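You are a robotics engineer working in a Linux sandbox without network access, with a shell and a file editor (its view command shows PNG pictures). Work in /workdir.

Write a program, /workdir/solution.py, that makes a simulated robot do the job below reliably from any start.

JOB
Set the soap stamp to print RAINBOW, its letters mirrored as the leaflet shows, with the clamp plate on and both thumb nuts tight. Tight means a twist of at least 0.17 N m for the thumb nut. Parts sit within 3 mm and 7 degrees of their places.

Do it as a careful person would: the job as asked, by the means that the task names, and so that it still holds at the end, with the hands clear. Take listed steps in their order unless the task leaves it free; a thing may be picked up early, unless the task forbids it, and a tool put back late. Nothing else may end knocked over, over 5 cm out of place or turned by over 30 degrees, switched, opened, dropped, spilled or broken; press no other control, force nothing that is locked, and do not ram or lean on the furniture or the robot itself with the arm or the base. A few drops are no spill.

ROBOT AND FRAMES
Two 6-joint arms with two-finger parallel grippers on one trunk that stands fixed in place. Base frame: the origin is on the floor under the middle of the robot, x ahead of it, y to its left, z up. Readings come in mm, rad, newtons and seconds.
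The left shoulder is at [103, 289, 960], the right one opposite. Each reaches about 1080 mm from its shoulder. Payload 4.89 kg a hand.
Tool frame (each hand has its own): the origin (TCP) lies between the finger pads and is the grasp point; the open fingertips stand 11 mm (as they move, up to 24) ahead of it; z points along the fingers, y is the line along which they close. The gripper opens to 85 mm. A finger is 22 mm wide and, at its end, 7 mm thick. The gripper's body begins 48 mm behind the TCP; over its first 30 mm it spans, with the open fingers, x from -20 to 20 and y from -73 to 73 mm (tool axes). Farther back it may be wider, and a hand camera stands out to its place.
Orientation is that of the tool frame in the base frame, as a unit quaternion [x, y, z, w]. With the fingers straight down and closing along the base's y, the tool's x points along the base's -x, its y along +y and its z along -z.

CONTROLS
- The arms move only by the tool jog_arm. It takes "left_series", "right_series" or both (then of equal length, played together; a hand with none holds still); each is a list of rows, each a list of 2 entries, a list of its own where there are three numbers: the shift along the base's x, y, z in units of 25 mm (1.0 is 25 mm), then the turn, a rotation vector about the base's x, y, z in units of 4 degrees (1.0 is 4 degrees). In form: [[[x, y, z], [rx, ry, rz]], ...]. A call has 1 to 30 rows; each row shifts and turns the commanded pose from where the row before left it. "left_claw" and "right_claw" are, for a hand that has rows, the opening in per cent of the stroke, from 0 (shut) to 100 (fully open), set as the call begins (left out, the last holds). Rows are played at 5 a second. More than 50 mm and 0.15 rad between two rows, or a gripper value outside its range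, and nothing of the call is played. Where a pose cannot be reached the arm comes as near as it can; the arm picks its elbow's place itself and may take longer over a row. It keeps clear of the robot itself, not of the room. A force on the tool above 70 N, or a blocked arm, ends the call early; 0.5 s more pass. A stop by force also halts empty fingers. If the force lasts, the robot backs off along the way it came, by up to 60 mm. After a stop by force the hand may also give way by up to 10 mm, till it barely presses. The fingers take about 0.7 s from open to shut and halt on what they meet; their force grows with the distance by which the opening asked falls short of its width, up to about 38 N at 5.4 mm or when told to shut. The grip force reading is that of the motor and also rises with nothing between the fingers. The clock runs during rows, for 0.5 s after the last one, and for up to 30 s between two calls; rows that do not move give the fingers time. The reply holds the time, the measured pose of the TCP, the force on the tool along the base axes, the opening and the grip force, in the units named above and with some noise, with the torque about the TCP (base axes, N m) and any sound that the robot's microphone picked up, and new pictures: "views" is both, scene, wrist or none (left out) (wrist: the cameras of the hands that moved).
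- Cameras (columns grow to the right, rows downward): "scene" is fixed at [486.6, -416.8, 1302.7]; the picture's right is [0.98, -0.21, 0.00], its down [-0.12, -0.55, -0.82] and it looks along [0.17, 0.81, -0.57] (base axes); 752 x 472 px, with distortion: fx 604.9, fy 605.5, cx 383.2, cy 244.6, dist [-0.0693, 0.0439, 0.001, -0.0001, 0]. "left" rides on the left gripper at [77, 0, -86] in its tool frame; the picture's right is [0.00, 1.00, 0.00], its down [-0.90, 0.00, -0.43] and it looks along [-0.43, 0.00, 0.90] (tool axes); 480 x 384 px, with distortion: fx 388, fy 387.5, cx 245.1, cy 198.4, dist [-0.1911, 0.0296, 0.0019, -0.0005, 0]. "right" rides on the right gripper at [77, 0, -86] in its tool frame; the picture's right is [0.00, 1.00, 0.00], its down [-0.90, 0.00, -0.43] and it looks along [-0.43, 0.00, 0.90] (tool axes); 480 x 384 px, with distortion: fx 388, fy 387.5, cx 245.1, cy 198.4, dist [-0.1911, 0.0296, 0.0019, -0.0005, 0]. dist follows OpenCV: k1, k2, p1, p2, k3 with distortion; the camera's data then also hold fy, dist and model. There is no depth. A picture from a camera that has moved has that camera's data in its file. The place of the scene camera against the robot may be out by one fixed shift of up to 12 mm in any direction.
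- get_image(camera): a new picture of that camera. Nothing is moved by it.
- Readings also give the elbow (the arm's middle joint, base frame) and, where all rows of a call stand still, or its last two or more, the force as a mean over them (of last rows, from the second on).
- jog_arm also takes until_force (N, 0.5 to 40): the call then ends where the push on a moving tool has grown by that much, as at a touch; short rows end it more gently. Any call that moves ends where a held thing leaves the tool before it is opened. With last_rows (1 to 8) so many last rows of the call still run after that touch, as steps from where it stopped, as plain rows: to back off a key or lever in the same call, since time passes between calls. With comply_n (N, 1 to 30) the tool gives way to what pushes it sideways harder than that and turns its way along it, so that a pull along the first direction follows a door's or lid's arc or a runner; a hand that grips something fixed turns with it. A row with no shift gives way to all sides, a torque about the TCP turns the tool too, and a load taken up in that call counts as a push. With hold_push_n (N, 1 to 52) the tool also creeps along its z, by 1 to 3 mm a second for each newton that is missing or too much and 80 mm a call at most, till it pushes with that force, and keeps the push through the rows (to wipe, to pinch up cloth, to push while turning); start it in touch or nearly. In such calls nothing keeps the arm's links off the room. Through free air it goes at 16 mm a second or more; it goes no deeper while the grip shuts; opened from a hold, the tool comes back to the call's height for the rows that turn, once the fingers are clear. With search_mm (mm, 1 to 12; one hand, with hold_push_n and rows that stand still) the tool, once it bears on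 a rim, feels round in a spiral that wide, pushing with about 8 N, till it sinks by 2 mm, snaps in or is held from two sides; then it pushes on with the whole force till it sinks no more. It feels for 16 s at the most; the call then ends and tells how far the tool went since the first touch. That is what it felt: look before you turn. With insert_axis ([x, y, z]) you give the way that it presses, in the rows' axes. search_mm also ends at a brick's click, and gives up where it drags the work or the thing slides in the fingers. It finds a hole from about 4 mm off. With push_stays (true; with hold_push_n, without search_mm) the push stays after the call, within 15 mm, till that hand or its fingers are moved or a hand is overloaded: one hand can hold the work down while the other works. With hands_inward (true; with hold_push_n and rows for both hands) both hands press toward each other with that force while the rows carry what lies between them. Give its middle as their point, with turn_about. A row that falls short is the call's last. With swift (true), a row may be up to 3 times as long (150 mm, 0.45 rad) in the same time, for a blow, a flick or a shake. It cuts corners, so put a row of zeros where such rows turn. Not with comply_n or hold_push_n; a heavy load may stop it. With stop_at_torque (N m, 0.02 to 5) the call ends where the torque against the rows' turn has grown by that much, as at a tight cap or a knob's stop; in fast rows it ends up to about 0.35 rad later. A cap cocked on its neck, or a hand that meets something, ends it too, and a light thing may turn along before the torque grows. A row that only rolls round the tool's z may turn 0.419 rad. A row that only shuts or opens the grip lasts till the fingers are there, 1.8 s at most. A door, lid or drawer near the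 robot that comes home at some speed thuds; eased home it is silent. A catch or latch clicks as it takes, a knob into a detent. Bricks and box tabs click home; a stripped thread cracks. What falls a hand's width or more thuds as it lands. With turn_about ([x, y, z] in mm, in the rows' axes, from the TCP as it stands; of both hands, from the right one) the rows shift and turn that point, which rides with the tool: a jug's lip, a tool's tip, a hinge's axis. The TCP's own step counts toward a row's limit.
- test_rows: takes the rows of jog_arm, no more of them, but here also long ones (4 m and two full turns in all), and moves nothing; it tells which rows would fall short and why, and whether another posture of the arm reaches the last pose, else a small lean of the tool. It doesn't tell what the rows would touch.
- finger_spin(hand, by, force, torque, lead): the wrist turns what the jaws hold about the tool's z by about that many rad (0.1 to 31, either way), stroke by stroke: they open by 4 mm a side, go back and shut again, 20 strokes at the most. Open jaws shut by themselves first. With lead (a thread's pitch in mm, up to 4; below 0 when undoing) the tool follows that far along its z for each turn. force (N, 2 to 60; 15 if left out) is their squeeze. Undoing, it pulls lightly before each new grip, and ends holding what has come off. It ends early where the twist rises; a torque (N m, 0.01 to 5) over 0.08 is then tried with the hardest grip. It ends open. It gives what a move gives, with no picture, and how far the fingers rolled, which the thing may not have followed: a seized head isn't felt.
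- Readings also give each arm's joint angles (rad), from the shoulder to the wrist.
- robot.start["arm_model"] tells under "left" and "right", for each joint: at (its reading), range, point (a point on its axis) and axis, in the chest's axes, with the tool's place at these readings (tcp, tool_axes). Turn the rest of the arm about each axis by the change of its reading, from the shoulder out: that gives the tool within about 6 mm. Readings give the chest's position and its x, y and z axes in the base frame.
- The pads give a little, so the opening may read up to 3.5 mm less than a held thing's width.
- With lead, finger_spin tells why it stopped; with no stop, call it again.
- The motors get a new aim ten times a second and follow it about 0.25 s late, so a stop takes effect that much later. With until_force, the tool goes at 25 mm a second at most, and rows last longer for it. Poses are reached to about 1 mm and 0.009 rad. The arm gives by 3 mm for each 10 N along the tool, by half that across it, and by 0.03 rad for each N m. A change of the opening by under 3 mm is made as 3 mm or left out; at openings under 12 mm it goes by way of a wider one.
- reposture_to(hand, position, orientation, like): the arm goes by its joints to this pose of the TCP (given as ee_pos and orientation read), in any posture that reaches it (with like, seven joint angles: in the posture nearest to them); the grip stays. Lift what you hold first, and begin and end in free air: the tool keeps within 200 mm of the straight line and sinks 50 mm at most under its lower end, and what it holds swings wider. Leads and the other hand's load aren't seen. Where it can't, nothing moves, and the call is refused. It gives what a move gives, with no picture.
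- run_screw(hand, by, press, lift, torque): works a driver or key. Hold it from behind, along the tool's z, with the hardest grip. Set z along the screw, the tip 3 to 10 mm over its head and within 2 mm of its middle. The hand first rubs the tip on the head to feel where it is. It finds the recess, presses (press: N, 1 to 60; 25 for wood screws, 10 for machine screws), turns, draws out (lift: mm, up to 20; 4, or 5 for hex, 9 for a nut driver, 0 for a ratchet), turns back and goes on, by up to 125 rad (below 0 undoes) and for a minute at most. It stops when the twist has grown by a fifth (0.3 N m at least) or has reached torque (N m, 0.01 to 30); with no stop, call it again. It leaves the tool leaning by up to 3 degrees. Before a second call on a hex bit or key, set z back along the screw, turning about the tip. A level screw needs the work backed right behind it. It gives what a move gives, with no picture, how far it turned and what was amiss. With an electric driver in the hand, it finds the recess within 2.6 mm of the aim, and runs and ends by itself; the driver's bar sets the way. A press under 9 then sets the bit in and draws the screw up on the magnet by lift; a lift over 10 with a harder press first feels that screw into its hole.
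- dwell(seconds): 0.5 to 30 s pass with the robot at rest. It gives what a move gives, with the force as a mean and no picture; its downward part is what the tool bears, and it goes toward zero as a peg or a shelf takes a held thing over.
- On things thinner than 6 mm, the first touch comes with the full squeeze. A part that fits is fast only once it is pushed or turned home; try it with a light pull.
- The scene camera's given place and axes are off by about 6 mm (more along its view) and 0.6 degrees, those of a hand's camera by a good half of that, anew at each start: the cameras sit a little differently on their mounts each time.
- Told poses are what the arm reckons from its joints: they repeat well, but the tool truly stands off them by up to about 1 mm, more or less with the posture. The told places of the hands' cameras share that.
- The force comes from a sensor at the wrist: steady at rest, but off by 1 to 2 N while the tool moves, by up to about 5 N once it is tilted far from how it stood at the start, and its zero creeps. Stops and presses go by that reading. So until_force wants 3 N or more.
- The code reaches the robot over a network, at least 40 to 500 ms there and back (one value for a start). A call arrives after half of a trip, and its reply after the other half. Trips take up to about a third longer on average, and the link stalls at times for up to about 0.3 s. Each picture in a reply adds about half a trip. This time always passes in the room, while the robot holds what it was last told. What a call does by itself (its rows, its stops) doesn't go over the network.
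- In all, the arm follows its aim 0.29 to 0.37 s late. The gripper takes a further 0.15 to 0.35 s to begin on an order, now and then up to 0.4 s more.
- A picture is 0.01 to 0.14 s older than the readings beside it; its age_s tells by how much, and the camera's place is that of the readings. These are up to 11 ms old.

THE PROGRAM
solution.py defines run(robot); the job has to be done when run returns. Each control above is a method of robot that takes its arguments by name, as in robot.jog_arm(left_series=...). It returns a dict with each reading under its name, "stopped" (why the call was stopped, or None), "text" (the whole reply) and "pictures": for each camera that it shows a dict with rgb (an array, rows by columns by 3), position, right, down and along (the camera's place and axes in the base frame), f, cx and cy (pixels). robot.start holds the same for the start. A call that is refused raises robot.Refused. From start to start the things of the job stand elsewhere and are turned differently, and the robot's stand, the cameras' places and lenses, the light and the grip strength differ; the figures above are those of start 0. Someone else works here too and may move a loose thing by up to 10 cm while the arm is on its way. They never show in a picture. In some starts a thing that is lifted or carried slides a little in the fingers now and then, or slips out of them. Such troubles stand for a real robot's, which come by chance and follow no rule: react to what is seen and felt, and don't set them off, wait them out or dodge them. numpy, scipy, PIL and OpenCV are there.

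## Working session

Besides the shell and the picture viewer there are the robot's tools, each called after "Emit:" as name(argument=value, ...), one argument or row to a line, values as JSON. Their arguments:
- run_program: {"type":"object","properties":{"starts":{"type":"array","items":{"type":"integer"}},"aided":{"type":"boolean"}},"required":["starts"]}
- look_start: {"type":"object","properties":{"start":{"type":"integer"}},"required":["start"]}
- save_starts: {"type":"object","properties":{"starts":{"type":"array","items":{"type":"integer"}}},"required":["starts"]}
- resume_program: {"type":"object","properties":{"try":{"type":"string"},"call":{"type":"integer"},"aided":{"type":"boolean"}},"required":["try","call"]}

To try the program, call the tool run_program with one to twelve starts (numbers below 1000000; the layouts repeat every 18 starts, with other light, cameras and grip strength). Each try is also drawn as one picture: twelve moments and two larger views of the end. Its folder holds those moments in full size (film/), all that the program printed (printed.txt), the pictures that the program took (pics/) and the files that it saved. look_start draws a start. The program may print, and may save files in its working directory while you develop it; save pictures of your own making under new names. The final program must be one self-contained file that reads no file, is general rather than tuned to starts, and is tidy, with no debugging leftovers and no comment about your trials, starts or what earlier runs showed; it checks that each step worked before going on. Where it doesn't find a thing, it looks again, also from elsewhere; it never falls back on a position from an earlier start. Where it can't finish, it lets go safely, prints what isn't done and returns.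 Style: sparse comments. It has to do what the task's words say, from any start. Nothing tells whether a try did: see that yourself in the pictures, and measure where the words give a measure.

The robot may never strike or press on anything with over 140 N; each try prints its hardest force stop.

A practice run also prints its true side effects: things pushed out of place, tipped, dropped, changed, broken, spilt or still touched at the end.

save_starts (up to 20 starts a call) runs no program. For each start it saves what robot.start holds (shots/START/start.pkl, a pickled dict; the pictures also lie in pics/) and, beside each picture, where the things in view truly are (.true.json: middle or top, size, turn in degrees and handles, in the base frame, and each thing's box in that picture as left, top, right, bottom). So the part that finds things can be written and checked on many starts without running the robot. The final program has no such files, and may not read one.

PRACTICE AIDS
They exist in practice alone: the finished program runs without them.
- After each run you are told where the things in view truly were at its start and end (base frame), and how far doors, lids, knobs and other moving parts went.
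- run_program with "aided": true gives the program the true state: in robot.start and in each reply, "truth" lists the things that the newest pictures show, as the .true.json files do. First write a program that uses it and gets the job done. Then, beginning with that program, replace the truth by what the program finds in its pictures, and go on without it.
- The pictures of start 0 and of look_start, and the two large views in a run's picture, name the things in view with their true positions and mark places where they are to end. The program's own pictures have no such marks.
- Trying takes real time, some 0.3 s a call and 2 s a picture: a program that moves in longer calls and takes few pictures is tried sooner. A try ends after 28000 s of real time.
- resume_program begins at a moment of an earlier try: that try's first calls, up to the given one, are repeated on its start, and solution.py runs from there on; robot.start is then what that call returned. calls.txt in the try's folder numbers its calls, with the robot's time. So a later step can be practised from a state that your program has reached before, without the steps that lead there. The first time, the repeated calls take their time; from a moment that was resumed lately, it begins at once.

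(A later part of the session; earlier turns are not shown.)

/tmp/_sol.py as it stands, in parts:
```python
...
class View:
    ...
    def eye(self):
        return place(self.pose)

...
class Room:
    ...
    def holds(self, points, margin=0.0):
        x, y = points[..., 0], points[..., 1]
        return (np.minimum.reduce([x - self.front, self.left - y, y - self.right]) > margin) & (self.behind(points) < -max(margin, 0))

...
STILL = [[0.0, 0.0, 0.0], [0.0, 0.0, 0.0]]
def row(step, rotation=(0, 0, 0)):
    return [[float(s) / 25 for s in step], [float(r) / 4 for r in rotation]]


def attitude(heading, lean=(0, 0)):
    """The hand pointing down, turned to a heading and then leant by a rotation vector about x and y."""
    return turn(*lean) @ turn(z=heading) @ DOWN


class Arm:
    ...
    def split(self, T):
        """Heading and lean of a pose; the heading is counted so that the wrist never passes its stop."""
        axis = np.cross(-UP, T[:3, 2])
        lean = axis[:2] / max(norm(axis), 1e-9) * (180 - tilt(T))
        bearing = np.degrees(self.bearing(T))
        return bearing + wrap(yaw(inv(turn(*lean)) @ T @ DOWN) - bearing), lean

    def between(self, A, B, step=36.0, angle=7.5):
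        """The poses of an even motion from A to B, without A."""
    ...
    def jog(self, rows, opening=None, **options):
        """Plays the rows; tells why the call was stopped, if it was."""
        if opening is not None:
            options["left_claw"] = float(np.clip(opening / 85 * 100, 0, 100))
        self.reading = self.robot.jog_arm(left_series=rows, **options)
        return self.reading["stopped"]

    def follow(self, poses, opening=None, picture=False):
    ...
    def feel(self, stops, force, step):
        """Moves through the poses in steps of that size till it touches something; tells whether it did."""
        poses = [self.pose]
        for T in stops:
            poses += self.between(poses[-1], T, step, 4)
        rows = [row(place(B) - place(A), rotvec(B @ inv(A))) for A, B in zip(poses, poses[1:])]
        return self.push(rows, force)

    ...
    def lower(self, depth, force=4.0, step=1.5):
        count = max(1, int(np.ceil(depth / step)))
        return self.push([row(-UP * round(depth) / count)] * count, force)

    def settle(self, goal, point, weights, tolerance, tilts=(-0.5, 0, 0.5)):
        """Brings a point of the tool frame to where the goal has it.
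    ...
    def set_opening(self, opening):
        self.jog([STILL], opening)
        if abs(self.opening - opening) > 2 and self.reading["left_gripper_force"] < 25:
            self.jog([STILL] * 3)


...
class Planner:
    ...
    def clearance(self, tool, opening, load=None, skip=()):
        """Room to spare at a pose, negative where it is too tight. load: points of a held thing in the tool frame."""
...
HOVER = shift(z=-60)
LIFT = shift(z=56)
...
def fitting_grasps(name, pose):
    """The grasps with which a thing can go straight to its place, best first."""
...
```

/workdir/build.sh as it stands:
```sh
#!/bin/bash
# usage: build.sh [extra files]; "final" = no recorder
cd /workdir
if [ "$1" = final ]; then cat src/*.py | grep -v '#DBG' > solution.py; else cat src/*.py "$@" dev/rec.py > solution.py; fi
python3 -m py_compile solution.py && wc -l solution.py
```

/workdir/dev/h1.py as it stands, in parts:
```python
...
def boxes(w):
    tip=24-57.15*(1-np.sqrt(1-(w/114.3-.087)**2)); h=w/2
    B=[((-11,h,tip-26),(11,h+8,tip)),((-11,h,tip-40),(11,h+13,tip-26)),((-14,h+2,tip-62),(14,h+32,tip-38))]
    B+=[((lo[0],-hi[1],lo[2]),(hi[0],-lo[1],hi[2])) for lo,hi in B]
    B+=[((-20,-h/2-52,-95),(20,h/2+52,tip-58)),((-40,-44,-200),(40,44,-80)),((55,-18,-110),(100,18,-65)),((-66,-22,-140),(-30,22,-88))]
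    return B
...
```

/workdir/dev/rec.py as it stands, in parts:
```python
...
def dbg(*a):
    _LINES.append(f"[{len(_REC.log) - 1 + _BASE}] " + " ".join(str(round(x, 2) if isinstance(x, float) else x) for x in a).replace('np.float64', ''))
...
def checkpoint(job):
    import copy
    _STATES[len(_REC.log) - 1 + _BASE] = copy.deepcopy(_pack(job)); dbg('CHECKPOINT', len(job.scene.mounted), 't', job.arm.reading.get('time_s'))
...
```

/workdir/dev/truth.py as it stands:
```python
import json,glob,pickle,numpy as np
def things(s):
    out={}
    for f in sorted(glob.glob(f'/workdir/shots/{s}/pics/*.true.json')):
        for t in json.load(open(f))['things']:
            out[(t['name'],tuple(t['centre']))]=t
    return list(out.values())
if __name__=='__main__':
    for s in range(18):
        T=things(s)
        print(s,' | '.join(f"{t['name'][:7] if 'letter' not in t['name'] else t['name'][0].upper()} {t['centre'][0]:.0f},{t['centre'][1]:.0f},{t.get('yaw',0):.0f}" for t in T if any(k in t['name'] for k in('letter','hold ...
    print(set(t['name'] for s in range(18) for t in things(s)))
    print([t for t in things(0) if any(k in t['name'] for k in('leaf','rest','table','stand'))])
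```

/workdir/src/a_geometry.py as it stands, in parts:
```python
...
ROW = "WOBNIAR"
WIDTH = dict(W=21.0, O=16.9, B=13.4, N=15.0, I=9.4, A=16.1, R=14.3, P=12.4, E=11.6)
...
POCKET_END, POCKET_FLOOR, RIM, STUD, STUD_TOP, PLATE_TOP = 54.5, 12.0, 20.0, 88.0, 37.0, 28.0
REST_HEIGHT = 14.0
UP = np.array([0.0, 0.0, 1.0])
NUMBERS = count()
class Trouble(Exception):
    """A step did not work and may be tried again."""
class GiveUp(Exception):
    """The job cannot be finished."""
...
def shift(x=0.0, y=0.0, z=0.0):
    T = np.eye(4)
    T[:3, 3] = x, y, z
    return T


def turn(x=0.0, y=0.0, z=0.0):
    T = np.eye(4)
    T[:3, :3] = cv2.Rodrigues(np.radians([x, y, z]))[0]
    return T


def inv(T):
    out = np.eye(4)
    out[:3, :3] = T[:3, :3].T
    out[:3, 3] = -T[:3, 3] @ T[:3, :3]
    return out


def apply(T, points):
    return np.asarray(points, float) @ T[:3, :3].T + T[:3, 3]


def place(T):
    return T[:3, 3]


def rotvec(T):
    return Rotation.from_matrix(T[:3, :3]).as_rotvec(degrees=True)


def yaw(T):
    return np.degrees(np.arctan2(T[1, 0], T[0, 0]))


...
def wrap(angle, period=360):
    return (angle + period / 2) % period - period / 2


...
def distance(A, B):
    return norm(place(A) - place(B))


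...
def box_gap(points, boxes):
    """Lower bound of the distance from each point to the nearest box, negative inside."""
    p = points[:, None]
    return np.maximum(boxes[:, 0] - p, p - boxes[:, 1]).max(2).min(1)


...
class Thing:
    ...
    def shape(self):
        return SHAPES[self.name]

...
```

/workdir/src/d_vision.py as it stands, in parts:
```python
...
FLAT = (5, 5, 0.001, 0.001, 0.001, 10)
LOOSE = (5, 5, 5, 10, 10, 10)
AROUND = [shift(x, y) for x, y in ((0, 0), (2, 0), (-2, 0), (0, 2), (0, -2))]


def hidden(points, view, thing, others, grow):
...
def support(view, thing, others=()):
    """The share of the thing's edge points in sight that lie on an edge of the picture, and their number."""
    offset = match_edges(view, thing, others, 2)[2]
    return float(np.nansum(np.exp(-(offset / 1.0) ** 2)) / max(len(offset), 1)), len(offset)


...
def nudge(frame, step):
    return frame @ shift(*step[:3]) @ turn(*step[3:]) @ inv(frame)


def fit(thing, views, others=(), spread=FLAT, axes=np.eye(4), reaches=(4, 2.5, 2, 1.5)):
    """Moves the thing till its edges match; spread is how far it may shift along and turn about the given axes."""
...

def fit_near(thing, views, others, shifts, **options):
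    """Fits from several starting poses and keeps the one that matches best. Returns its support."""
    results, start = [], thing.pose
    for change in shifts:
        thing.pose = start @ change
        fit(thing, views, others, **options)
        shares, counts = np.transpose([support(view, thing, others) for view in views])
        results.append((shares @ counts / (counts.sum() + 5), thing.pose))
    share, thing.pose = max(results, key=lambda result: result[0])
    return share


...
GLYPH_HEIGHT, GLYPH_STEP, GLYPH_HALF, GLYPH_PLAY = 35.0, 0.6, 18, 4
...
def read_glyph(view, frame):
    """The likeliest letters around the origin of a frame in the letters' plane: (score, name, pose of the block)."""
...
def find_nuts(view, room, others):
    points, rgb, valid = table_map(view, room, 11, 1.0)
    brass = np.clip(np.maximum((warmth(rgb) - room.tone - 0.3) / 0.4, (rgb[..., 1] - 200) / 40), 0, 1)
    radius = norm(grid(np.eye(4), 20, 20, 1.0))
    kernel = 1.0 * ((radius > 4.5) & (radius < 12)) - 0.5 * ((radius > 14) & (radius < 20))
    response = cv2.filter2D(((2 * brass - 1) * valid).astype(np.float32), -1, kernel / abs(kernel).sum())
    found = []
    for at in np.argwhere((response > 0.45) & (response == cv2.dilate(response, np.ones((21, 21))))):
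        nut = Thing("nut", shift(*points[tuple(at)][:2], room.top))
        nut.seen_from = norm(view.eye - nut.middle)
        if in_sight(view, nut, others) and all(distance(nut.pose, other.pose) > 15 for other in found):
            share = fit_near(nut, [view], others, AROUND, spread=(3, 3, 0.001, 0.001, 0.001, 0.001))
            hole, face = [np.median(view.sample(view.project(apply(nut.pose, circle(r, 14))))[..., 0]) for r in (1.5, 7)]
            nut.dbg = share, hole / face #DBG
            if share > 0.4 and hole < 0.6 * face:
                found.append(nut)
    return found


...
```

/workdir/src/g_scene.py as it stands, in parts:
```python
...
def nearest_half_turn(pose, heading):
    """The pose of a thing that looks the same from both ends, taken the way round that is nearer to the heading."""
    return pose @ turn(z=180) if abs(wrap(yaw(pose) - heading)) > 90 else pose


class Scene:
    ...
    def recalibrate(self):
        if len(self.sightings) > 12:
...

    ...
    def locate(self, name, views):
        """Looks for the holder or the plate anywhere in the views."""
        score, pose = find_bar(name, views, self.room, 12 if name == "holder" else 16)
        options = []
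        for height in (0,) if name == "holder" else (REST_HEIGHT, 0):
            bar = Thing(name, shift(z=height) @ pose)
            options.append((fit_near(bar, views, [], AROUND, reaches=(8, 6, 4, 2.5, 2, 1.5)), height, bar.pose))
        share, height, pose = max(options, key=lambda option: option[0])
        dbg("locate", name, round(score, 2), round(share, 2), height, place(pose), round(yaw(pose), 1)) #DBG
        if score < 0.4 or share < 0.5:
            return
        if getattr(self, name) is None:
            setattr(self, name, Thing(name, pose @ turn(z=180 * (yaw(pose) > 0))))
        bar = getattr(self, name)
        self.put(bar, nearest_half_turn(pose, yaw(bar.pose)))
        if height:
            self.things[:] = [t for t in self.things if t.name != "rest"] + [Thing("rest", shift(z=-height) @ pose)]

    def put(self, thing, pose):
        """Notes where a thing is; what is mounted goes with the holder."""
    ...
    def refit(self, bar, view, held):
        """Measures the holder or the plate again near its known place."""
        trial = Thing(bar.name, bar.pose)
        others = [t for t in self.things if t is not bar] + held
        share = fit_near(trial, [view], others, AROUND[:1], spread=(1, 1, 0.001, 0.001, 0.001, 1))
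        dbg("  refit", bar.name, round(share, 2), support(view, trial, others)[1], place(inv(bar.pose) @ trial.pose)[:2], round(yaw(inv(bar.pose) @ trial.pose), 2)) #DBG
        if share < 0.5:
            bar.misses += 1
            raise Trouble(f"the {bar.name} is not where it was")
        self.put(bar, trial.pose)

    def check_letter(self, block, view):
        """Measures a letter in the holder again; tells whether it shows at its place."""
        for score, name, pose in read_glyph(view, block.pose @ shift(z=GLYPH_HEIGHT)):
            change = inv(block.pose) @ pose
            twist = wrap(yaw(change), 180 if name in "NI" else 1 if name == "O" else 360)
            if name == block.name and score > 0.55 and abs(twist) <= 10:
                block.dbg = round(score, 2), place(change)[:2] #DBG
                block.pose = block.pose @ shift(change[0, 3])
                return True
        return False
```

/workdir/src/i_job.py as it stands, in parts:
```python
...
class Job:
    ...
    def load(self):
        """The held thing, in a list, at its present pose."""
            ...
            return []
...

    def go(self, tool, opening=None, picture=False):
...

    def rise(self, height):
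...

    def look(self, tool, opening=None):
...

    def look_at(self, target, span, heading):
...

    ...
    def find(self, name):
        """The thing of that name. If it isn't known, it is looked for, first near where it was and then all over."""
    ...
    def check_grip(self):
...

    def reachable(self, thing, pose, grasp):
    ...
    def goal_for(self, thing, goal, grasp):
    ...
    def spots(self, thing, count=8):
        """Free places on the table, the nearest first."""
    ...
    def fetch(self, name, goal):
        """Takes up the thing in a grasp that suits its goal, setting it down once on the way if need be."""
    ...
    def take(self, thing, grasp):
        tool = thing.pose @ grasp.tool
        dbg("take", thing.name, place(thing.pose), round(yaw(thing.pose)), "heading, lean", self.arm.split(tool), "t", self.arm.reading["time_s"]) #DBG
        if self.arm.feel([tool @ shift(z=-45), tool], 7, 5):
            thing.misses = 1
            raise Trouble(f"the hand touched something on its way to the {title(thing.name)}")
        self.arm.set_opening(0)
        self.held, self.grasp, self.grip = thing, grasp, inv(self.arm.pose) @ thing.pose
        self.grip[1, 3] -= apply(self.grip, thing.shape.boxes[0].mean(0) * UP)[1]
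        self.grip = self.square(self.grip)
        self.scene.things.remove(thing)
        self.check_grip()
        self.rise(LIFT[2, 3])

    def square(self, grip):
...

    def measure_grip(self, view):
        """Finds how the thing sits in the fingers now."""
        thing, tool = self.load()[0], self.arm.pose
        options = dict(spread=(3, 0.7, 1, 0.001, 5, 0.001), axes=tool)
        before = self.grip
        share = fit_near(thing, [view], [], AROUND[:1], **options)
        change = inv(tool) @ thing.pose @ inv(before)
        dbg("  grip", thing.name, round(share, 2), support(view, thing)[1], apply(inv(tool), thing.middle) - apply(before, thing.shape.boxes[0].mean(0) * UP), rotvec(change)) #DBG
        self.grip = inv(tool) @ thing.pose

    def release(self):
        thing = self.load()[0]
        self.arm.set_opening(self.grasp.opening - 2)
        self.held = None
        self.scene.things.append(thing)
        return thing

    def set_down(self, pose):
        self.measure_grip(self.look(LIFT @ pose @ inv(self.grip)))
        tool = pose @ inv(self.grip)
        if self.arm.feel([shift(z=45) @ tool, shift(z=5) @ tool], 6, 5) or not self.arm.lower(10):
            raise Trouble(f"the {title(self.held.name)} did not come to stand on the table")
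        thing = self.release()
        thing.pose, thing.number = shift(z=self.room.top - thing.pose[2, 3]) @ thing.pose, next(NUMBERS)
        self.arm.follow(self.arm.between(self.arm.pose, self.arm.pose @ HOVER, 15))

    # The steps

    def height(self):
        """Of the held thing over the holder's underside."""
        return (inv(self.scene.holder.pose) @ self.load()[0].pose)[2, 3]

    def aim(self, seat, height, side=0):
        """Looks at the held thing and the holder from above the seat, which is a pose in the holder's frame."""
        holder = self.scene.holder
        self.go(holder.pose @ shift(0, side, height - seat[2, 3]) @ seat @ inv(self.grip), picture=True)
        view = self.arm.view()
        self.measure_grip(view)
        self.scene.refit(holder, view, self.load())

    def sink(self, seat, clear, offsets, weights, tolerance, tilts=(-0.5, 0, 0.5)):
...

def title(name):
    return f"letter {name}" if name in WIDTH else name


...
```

View /workdir/start0/pics/000_scene.png

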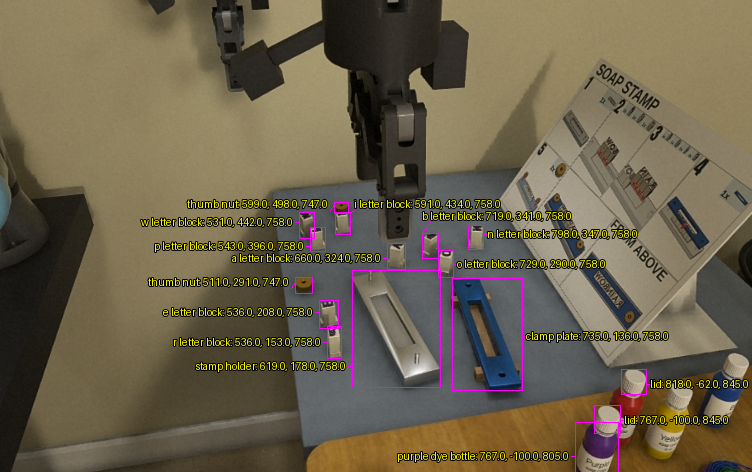

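```bash
cd /workdir && python3 - <<'EOF'
p='src/d_vision.py'; s=open(p).read()
s=s.replace('''LOOSE = (5, 5, 5, 10, 10, 10)
AROUND = [shift(x, y) for x, y in ((0, 0), (2, 0), (-2, 0), (0, 2), (0, -2))]

''','''
''')
s=s.replace('''def fit_near(thing, views, others, shifts, **options):
    """Fits from several starting poses and keeps the one that matches best. Returns its support."""
    results, start = [], thing.pose
    for change in shifts:
        thing.pose = start @ change
        fit(thing, views, others, **options)
''','''def around(pose):
    return [pose @ shift(x, y) for x, y in ((0, 0), (2, 0), (-2, 0), (0, 2), (0, -2))]


def best_fit(thing, views, others, starts, **options):
    """Fits from several starting poses and keeps the one that matches best. Returns its support."""
    results = []
    for thing.pose in starts:
        fit(thing, views, others, **options)
''')
s=s.replace("fit_near(nut, [view], others, AROUND,","best_fit(nut, [view], others, around(nut.pose),")
open(p,'w').write(s)
p='src/g_scene.py'; s=open(p).read()
s=s.replace("fit_near(bar, views, [], AROUND,","best_fit(bar, views, [], around(bar.pose),")
s=s.replace("fit_near(trial, [view], others, AROUND[:1],","best_fit(trial, [view], others, [bar.pose],")
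a=s.index('    def check_letter')
s=s[:a]+'''    def shows(self, part, view):
        """Whether a mounted part shows at its place."""
        if part.name not in WIDTH:
            trial = Thing(part.name, part.pose)
            others = [t for t in self.things if t is not part]
            share = best_fit(trial, [view], others, [part.pose], spread=(0.5, 0.5, 1, 0.001, 0.001, 0.3))
            dbg("  shows", part.name, share, support(view, trial, others)[1], place(inv(part.pose) @ trial.pose)) #DBG
            return share > 0.4 and distance(trial.pose, part.pose) < 2.5
        for score, name, pose in read_glyph(view, part.pose @ shift(z=GLYPH_HEIGHT)):
            twist = wrap(yaw(inv(part.pose) @ pose), 180 if name in "NI" else 1 if name == "O" else 360)
            if name == part.name and score > 0.5 and abs(twist) <= 10:
                dbg("  shows", name, score, twist, place(inv(part.pose) @ pose)[:2]) #DBG
                return True
        return False
'''
open(p,'w').write(s)

p='src/i_job.py'; s=open(p).read()
a=s.index('    def measure_grip'); b=s.index('def title(name)')
s=s[:a]+'''    def measure_grip(self, view):
        """Finds how the thing sits in the fingers now; it may have slid or swung between the pads."""
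        thing, tool = self.load()[0], self.arm.pose
        pose, frame = thing.pose, tool.copy()
        frame[:3, 3] = thing.middle
        drops = [shift(z=-drop) for drop in range(-3, 16, 3)]
        swings = [nudge(frame, (x, 0, 0, 0, angle, 0)) for x, angle in product((0, -3, 3), (0, -7, 7, -15, 15))]
        for changes, spread, enough in ((drops, (0.3, 0.7, 3, 0.001, 1, 0.001), 0.55),
                                        ([d @ s for d, s in product(drops, swings)], (2, 0.7, 2, 0.001, 5, 0.001), 0.45)):
            share = best_fit(thing, [view], [], [change @ pose for change in changes], spread=spread, axes=tool)
            dbg("  grip", thing.name, share, support(view, thing)[1], apply(inv(frame), thing.middle), rotvec(inv(tool) @ thing.pose @ inv(self.grip))[1], len(changes)) #DBG
            if share > enough:
                self.grip = inv(tool) @ thing.pose
                return

    def release(self):
        thing = self.load()[0]
        self.arm.set_opening(self.grasp.opening - 2)
        self.held = None
        self.scene.put(thing, thing.pose)
        return thing

    def set_down(self, pose):
        self.measure_grip(self.look(LIFT @ pose @ inv(self.grip)))
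        tool = pose @ inv(self.grip)
        touched = self.arm.feel([shift(z=45) @ tool, shift(z=5) @ tool], 6, 5) or self.arm.lower(10)
        self.measure_grip(self.arm.view())
        if not touched or self.load()[0].pose[2, 3] > pose[2, 3] + 4:
            raise Trouble(f"the {title(self.held.name)} did not come to stand on the table")
        thing = self.release()
        self.scene.put(thing, shift(*place(thing.pose)[:2], pose[2, 3]) @ turn(z=yaw(thing.pose)))
        thing.number = next(NUMBERS)
        self.arm.follow(self.arm.between(self.arm.pose, self.arm.pose @ HOVER, 15))

    # The holder

    def workable(self, pose, margin=0):
        """Whether the hand can stand upright over the whole of a holder at that pose, and turn over the studs."""
        return all(self.planner.clearance(pose @ shift(x, 0, z) @ attitude(heading - yaw(pose)), 36,
                                          skip=self.scene.things) > margin
                   for x, z, heading in product((-STUD, STUD), (54, 110), (0, 90, -90, 140, -140)))

    def holder(self):
        """The holder, drawn a little way out first if the arm has no room over it."""
        holder = self.find("holder")
        if self.workable(holder.pose):
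            return holder
        self.scene.refit(holder, self.look_at(holder.middle, 230, 0), [])
        others = [t for t in self.scene.things if t is not holder and t not in self.scene.mounted]
        hulls = np.vstack([apply(t.pose, t.shape.hull) for t in others])
        moves = sorted(product(range(-150, 151, 10), range(-150, 151, 10), range(-24, 25, 8)),
                       key=lambda m: np.hypot(m[0], m[1]) + abs(m[2]) / 3)
        for x, y, angle in moves:
            pose = shift(x, y) @ holder.pose @ turn(z=angle)
            if (self.room.holds(apply(pose, holder.shape.hull), 10).all()
                    and box_gap(apply(inv(pose), hulls), holder.shape.boxes[:1] * (1, 1, 9)).min() > 14
                    and self.workable(pose, 4)):
                for grasp in fitting_grasps("holder", pose):
                    if self.reachable(holder, holder.pose, grasp) and self.reachable(holder, pose, grasp):
                        dbg("move holder", x, y, angle) #DBG
                        self.scene.refit(holder, self.look(holder.pose @ grasp.tool @ HOVER, grasp.opening), [])
                        self.take(holder, grasp)
                        self.set_down(pose)
                        self.scene.refit(holder, self.look_at(holder.middle, 230, 0), [])
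                        return holder
        raise Trouble("there is no room for the arm over the holder")

    # The steps

    def height(self):
        """Of the held thing over the holder's underside."""
        return (inv(self.scene.holder.pose) @ self.load()[0].pose)[2, 3]

    def over(self, seat, height, x=0, y=0):
        """The tool's pose that has the held thing over its seat, which is a pose in the holder's frame."""
        return self.scene.holder.pose @ shift(x, y, height - seat[2, 3]) @ seat @ inv(self.grip)

    def aim(self, seat, height, side=0):
        """Looks at the held thing and the holder from above the seat."""
        self.go(self.over(seat, height, y=side), picture=True)
        view = self.arm.view()
        self.measure_grip(view)
        self.scene.refit(self.scene.holder, view, self.load())

    def sink(self, seat, clear, play, offsets, weights, tolerance, tilts=(-0.5, 0, 0.5)):
        """Lowers the held thing from a clear height onto its seat, trying the offsets in turn where it is held up."""
        holder = self.scene.holder
        weights = np.diag(weights) @ holder.pose[:2, :2].T
        for x, y in offsets:
            if self.arm.feel([self.over(seat, clear + 1, x, y)], 5, 3):
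                self.rise(7)
            view = self.arm.view()
            self.measure_grip(view)
            if self.held.name != "plate":
                self.scene.refit(holder, view, self.load())
            self.arm.settle(self.over(seat, clear, x, y), place(self.grip), weights, tolerance, tilts)
            before = place(inv(holder.pose @ seat) @ self.load()[0].pose) #DBG
            touched = self.arm.lower(self.height() - seat[2, 3] + 4)
            dbg("  sink", (x, y), before, touched, place(inv(holder.pose @ seat) @ self.load()[0].pose), self.arm.force @ holder.pose[:3, :3]) #DBG
            if self.height() > seat[2, 3] + play:
                self.measure_grip(self.arm.view())
            if touched and self.height() < seat[2, 3] + play:
                return
            self.rise(max(3, round(clear - self.height())))
        raise Trouble(f"the {title(self.held.name)} did not go in")

    def mount(self, part, seat):
        """Draws the hand back and makes sure that the part shows on its seat."""
        scene = self.scene
        scene.put(part, scene.holder.pose @ seat)
        scene.mounted.append(part)
        self.go(LIFT @ self.arm.pose, picture=True)
        view = self.arm.view()
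        for heading in (0, -60, 60):
            scene.refit(scene.holder, view, [])
            if scene.shows(part, view):
                return
            view = self.look_at(part.middle, 190, heading)
        scene.mounted.remove(part)
        part.misses = 1
        raise Trouble(f"the {title(part.name)} is not on its seat")

    def set_letter(self, name):
        holder, width = self.holder(), WIDTH[name]
        gap = min(3, (POCKET_END - self.row_end - width) / 2)
        seat = shift(self.row_end + gap + width / 2, 0, POCKET_FLOOR)
        self.fetch(name, holder.pose @ seat)
        self.aim(seat, 58)
        offsets = [(0, 0), (0, 0.6), (0, -0.6), (1.2, 0), (-1.2, 0), (0, 1.2), (0, -1.2)]
        self.sink(seat, RIM + 2, 3.5, offsets, (0.3, 1), 0.25)
        if name != ROW[-1]:
            self.close_up(gap)
            seat = shift(-gap) @ seat
        self.mount(self.release(), seat)

    def close_up(self, gap):
        """Slides the held letter along the pocket till it meets the row."""
        along = self.scene.holder.pose[:3, 0]
        self.arm.jog([row(UP - along * max(0, round(gap - 2)))] + [STILL] * 3)
        rest = self.arm.force @ along
        for _ in range(6):
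            self.arm.jog([row(-along)] + [STILL] * 3)
            dbg("  slide", place(inv(self.scene.holder.pose) @ self.load()[0].pose) - (self.row_end + WIDTH[self.held.name] / 2, 0, 12), self.arm.force @ self.scene.holder.pose[:3, :3]) #DBG
            if self.arm.force @ along - rest > 1.3:
                return

    def set_plate(self):
        holder, plate = self.holder(), self.find("plate")
        plate.pose = nearest_half_turn(plate.pose, yaw(holder.pose))
        seat = shift(z=RIM)
        self.fetch("plate", holder.pose @ seat)
        self.aim(seat, 66, 55 * np.sign((inv(holder.pose) @ plate.pose)[1, 3]))
        self.go(self.over(seat, 62))
        self.sink(seat, 51, 3, [(0, 0), (0, 0.7), (0, -0.7), (0.9, 0), (-0.9, 0)], (1, 1), 0.45, (0,))
        self.mount(self.release(), seat)

    def set_nut(self, stud):
        holder = self.holder()
        self.fetch("nut", holder.pose @ shift(stud, 0, PLATE_TOP))
        seat = inv(holder.pose) @ self.goal_for(self.held, holder.pose @ shift(stud, 0, NUT_START), self.grasp)
        self.aim(seat, 58)
        self.sink(seat, STUD_TOP + 3, 1.8, [(0, 0), (1, 0), (-1, 0), (0, 1), (0, -1), (2, 0), (-2, 0)], (1, 1), 0.4)
        nut = self.release()
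        self.arm.settle(holder.pose @ seat @ self.grasp.tool, (0, 0, 16), np.eye(2), 0.5, (0,))
        rolled = 0
        for _ in range(6):
            self.arm.reading = reply = self.robot.finger_spin(hand="left", by=25, force=15, torque=0.3, lead=1.0)
            rolled += reply["fingers rolled"]
            dbg("  spin", reply["stopped"], rolled, place(inv(holder.pose @ seat @ self.grasp.tool) @ self.arm.pose), self.arm.split(self.arm.pose)) #DBG
            if "torque" in (reply["stopped"] or ""):
                break
        self.mount(nut, shift(stud, 0, PLATE_TOP))

    def assemble(self):
        steps = [(self.set_letter, name) for name in ROW]
        steps += [(self.set_plate,), (self.set_nut, -STUD), (self.set_nut, STUD)]
        failures = 0
        while len(self.scene.mounted) < len(steps):
            step, *arguments = steps[len(self.scene.mounted)]
            checkpoint(self) #DBG
            try:
                if failures:
                    self.recover()
                step(*arguments)
                self.scene.recalibrate()
                failures = 0
            except Trouble as trouble:
                print(f"{trouble}; trying again")
                dbg("TROUBLE", trouble, place(self.arm.pose), self.arm.opening) #DBG
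                failures += 1
                if failures > 5:
                    raise GiveUp(str(trouble))
        self.look_at(self.scene.holder.middle, 230, 0)

    def recover(self):
        if self.held and abs(self.arm.opening - self.grasp.width) > 3.5:
            lost, self.held = self.load()[0], None
            self.scene.put(lost, shift(*place(lost.pose)[:2], self.room.top) @ turn(z=yaw(lost.pose)))
            lost.misses = 1
        self.rise(max(3, self.room.top + 85 - self.arm.pose[2, 3]))
        if self.held:
            self.set_down(self.spots(self.held)[0] @ turn(z=yaw(self.load()[0].pose)))


'''+s[b:]
s=s.replace('''        self.scene.things.remove(thing)
        self.check_grip()
        self.rise(LIFT[2, 3])
''','''        self.scene.things.remove(thing)
        self.check_grip()
        self.rise(LIFT[2, 3])
''')
open(p,'w').write(s)
p='src/a_geometry.py'; s=open(p).read()
s=s.replace("REST_HEIGHT = 14.0\n","REST_HEIGHT, NUT_START = 14.0, 33.6\n")
open(p,'w').write(s)
EOF
./build.sh; cd dev; python3 truth.py 2>/dev/null | head -18 | cut -c1-60 >/dev/null; python3 - <<'EOF'
import truth
for s in range(18):
    T={t['name']:t for t in truth.things(s)}
    h=T.get('stamp holder'); p=T.get('clamp plate'); P=T.get('p letter block')
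    print(s, h and (h['centre'][:2],h['yaw']), p and (p['centre'][:2],p['yaw']), P and P['centre'][:2])
EOF
```

```text
1458 solution.py
0 ([619.0, 178.0], -82.0) ([735.0, 136.0], -95.0) [543.0, 396.0]
1 ([738.0, 106.0], -90.0) ([822.0, 125.0], -98.0) [643.0, 346.0]
2 ([719.0, 216.0], -88.0) ([813.0, 197.0], -86.0) [643.0, 396.0]
3 ([704.0, 161.0], -89.0) ([811.0, 111.0], -91.0) [643.0, 346.0]
4 ([722.0, 144.0], -81.0) ([831.0, 55.0], -95.0) [643.0, 346.0]
5 ([776.0, 241.0], -82.0) ([866.0, 194.0], -95.0) [693.0, 446.0]
6 ([619.0, 230.0], -87.0) ([712.0, 158.0], -101.0) [543.0, 446.0]
7 ([735.0, 230.0], -86.0) ([822.0, 243.0], -90.0) [643.0, 446.0]
8 ([715.0, 135.0], -91.0) ([853.0, 135.0], -66.0) [643.0, 346.0]
9 ([825.0, 125.0], -90.0) ([945.0, 93.0], -88.0) [743.0, 346.0]
10 ([724.0, 168.0], -89.0) ([806.0, 155.0], -88.0) [643.0, 396.0]
11 ([703.0, 391.0], 116.0) ([720.0, 126.0], -82.0) [543.0, 346.0]
12 ([732.0, 123.0], -90.0) ([812.0, 112.0], -87.0) [643.0, 346.0]
13 ([768.0, 206.0], -80.0) ([866.0, 148.0], -93.0) [693.0, 396.0]
14 ([636.0, 159.0], -91.0) ([720.0, 90.0], -100.0) [543.0, 346.0]
15 ([606.0, 126.0], -87.0) ([695.0, 122.0], -87.0) [543.0, 346.0]
16 ([623.0, 154.0], -95.0) ([718.0, 119.0], -86.0) None
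17 ([575.0, 238.0], -102.0) ([684.0, 249.0], -83.0) [493.0, 496.0]
```

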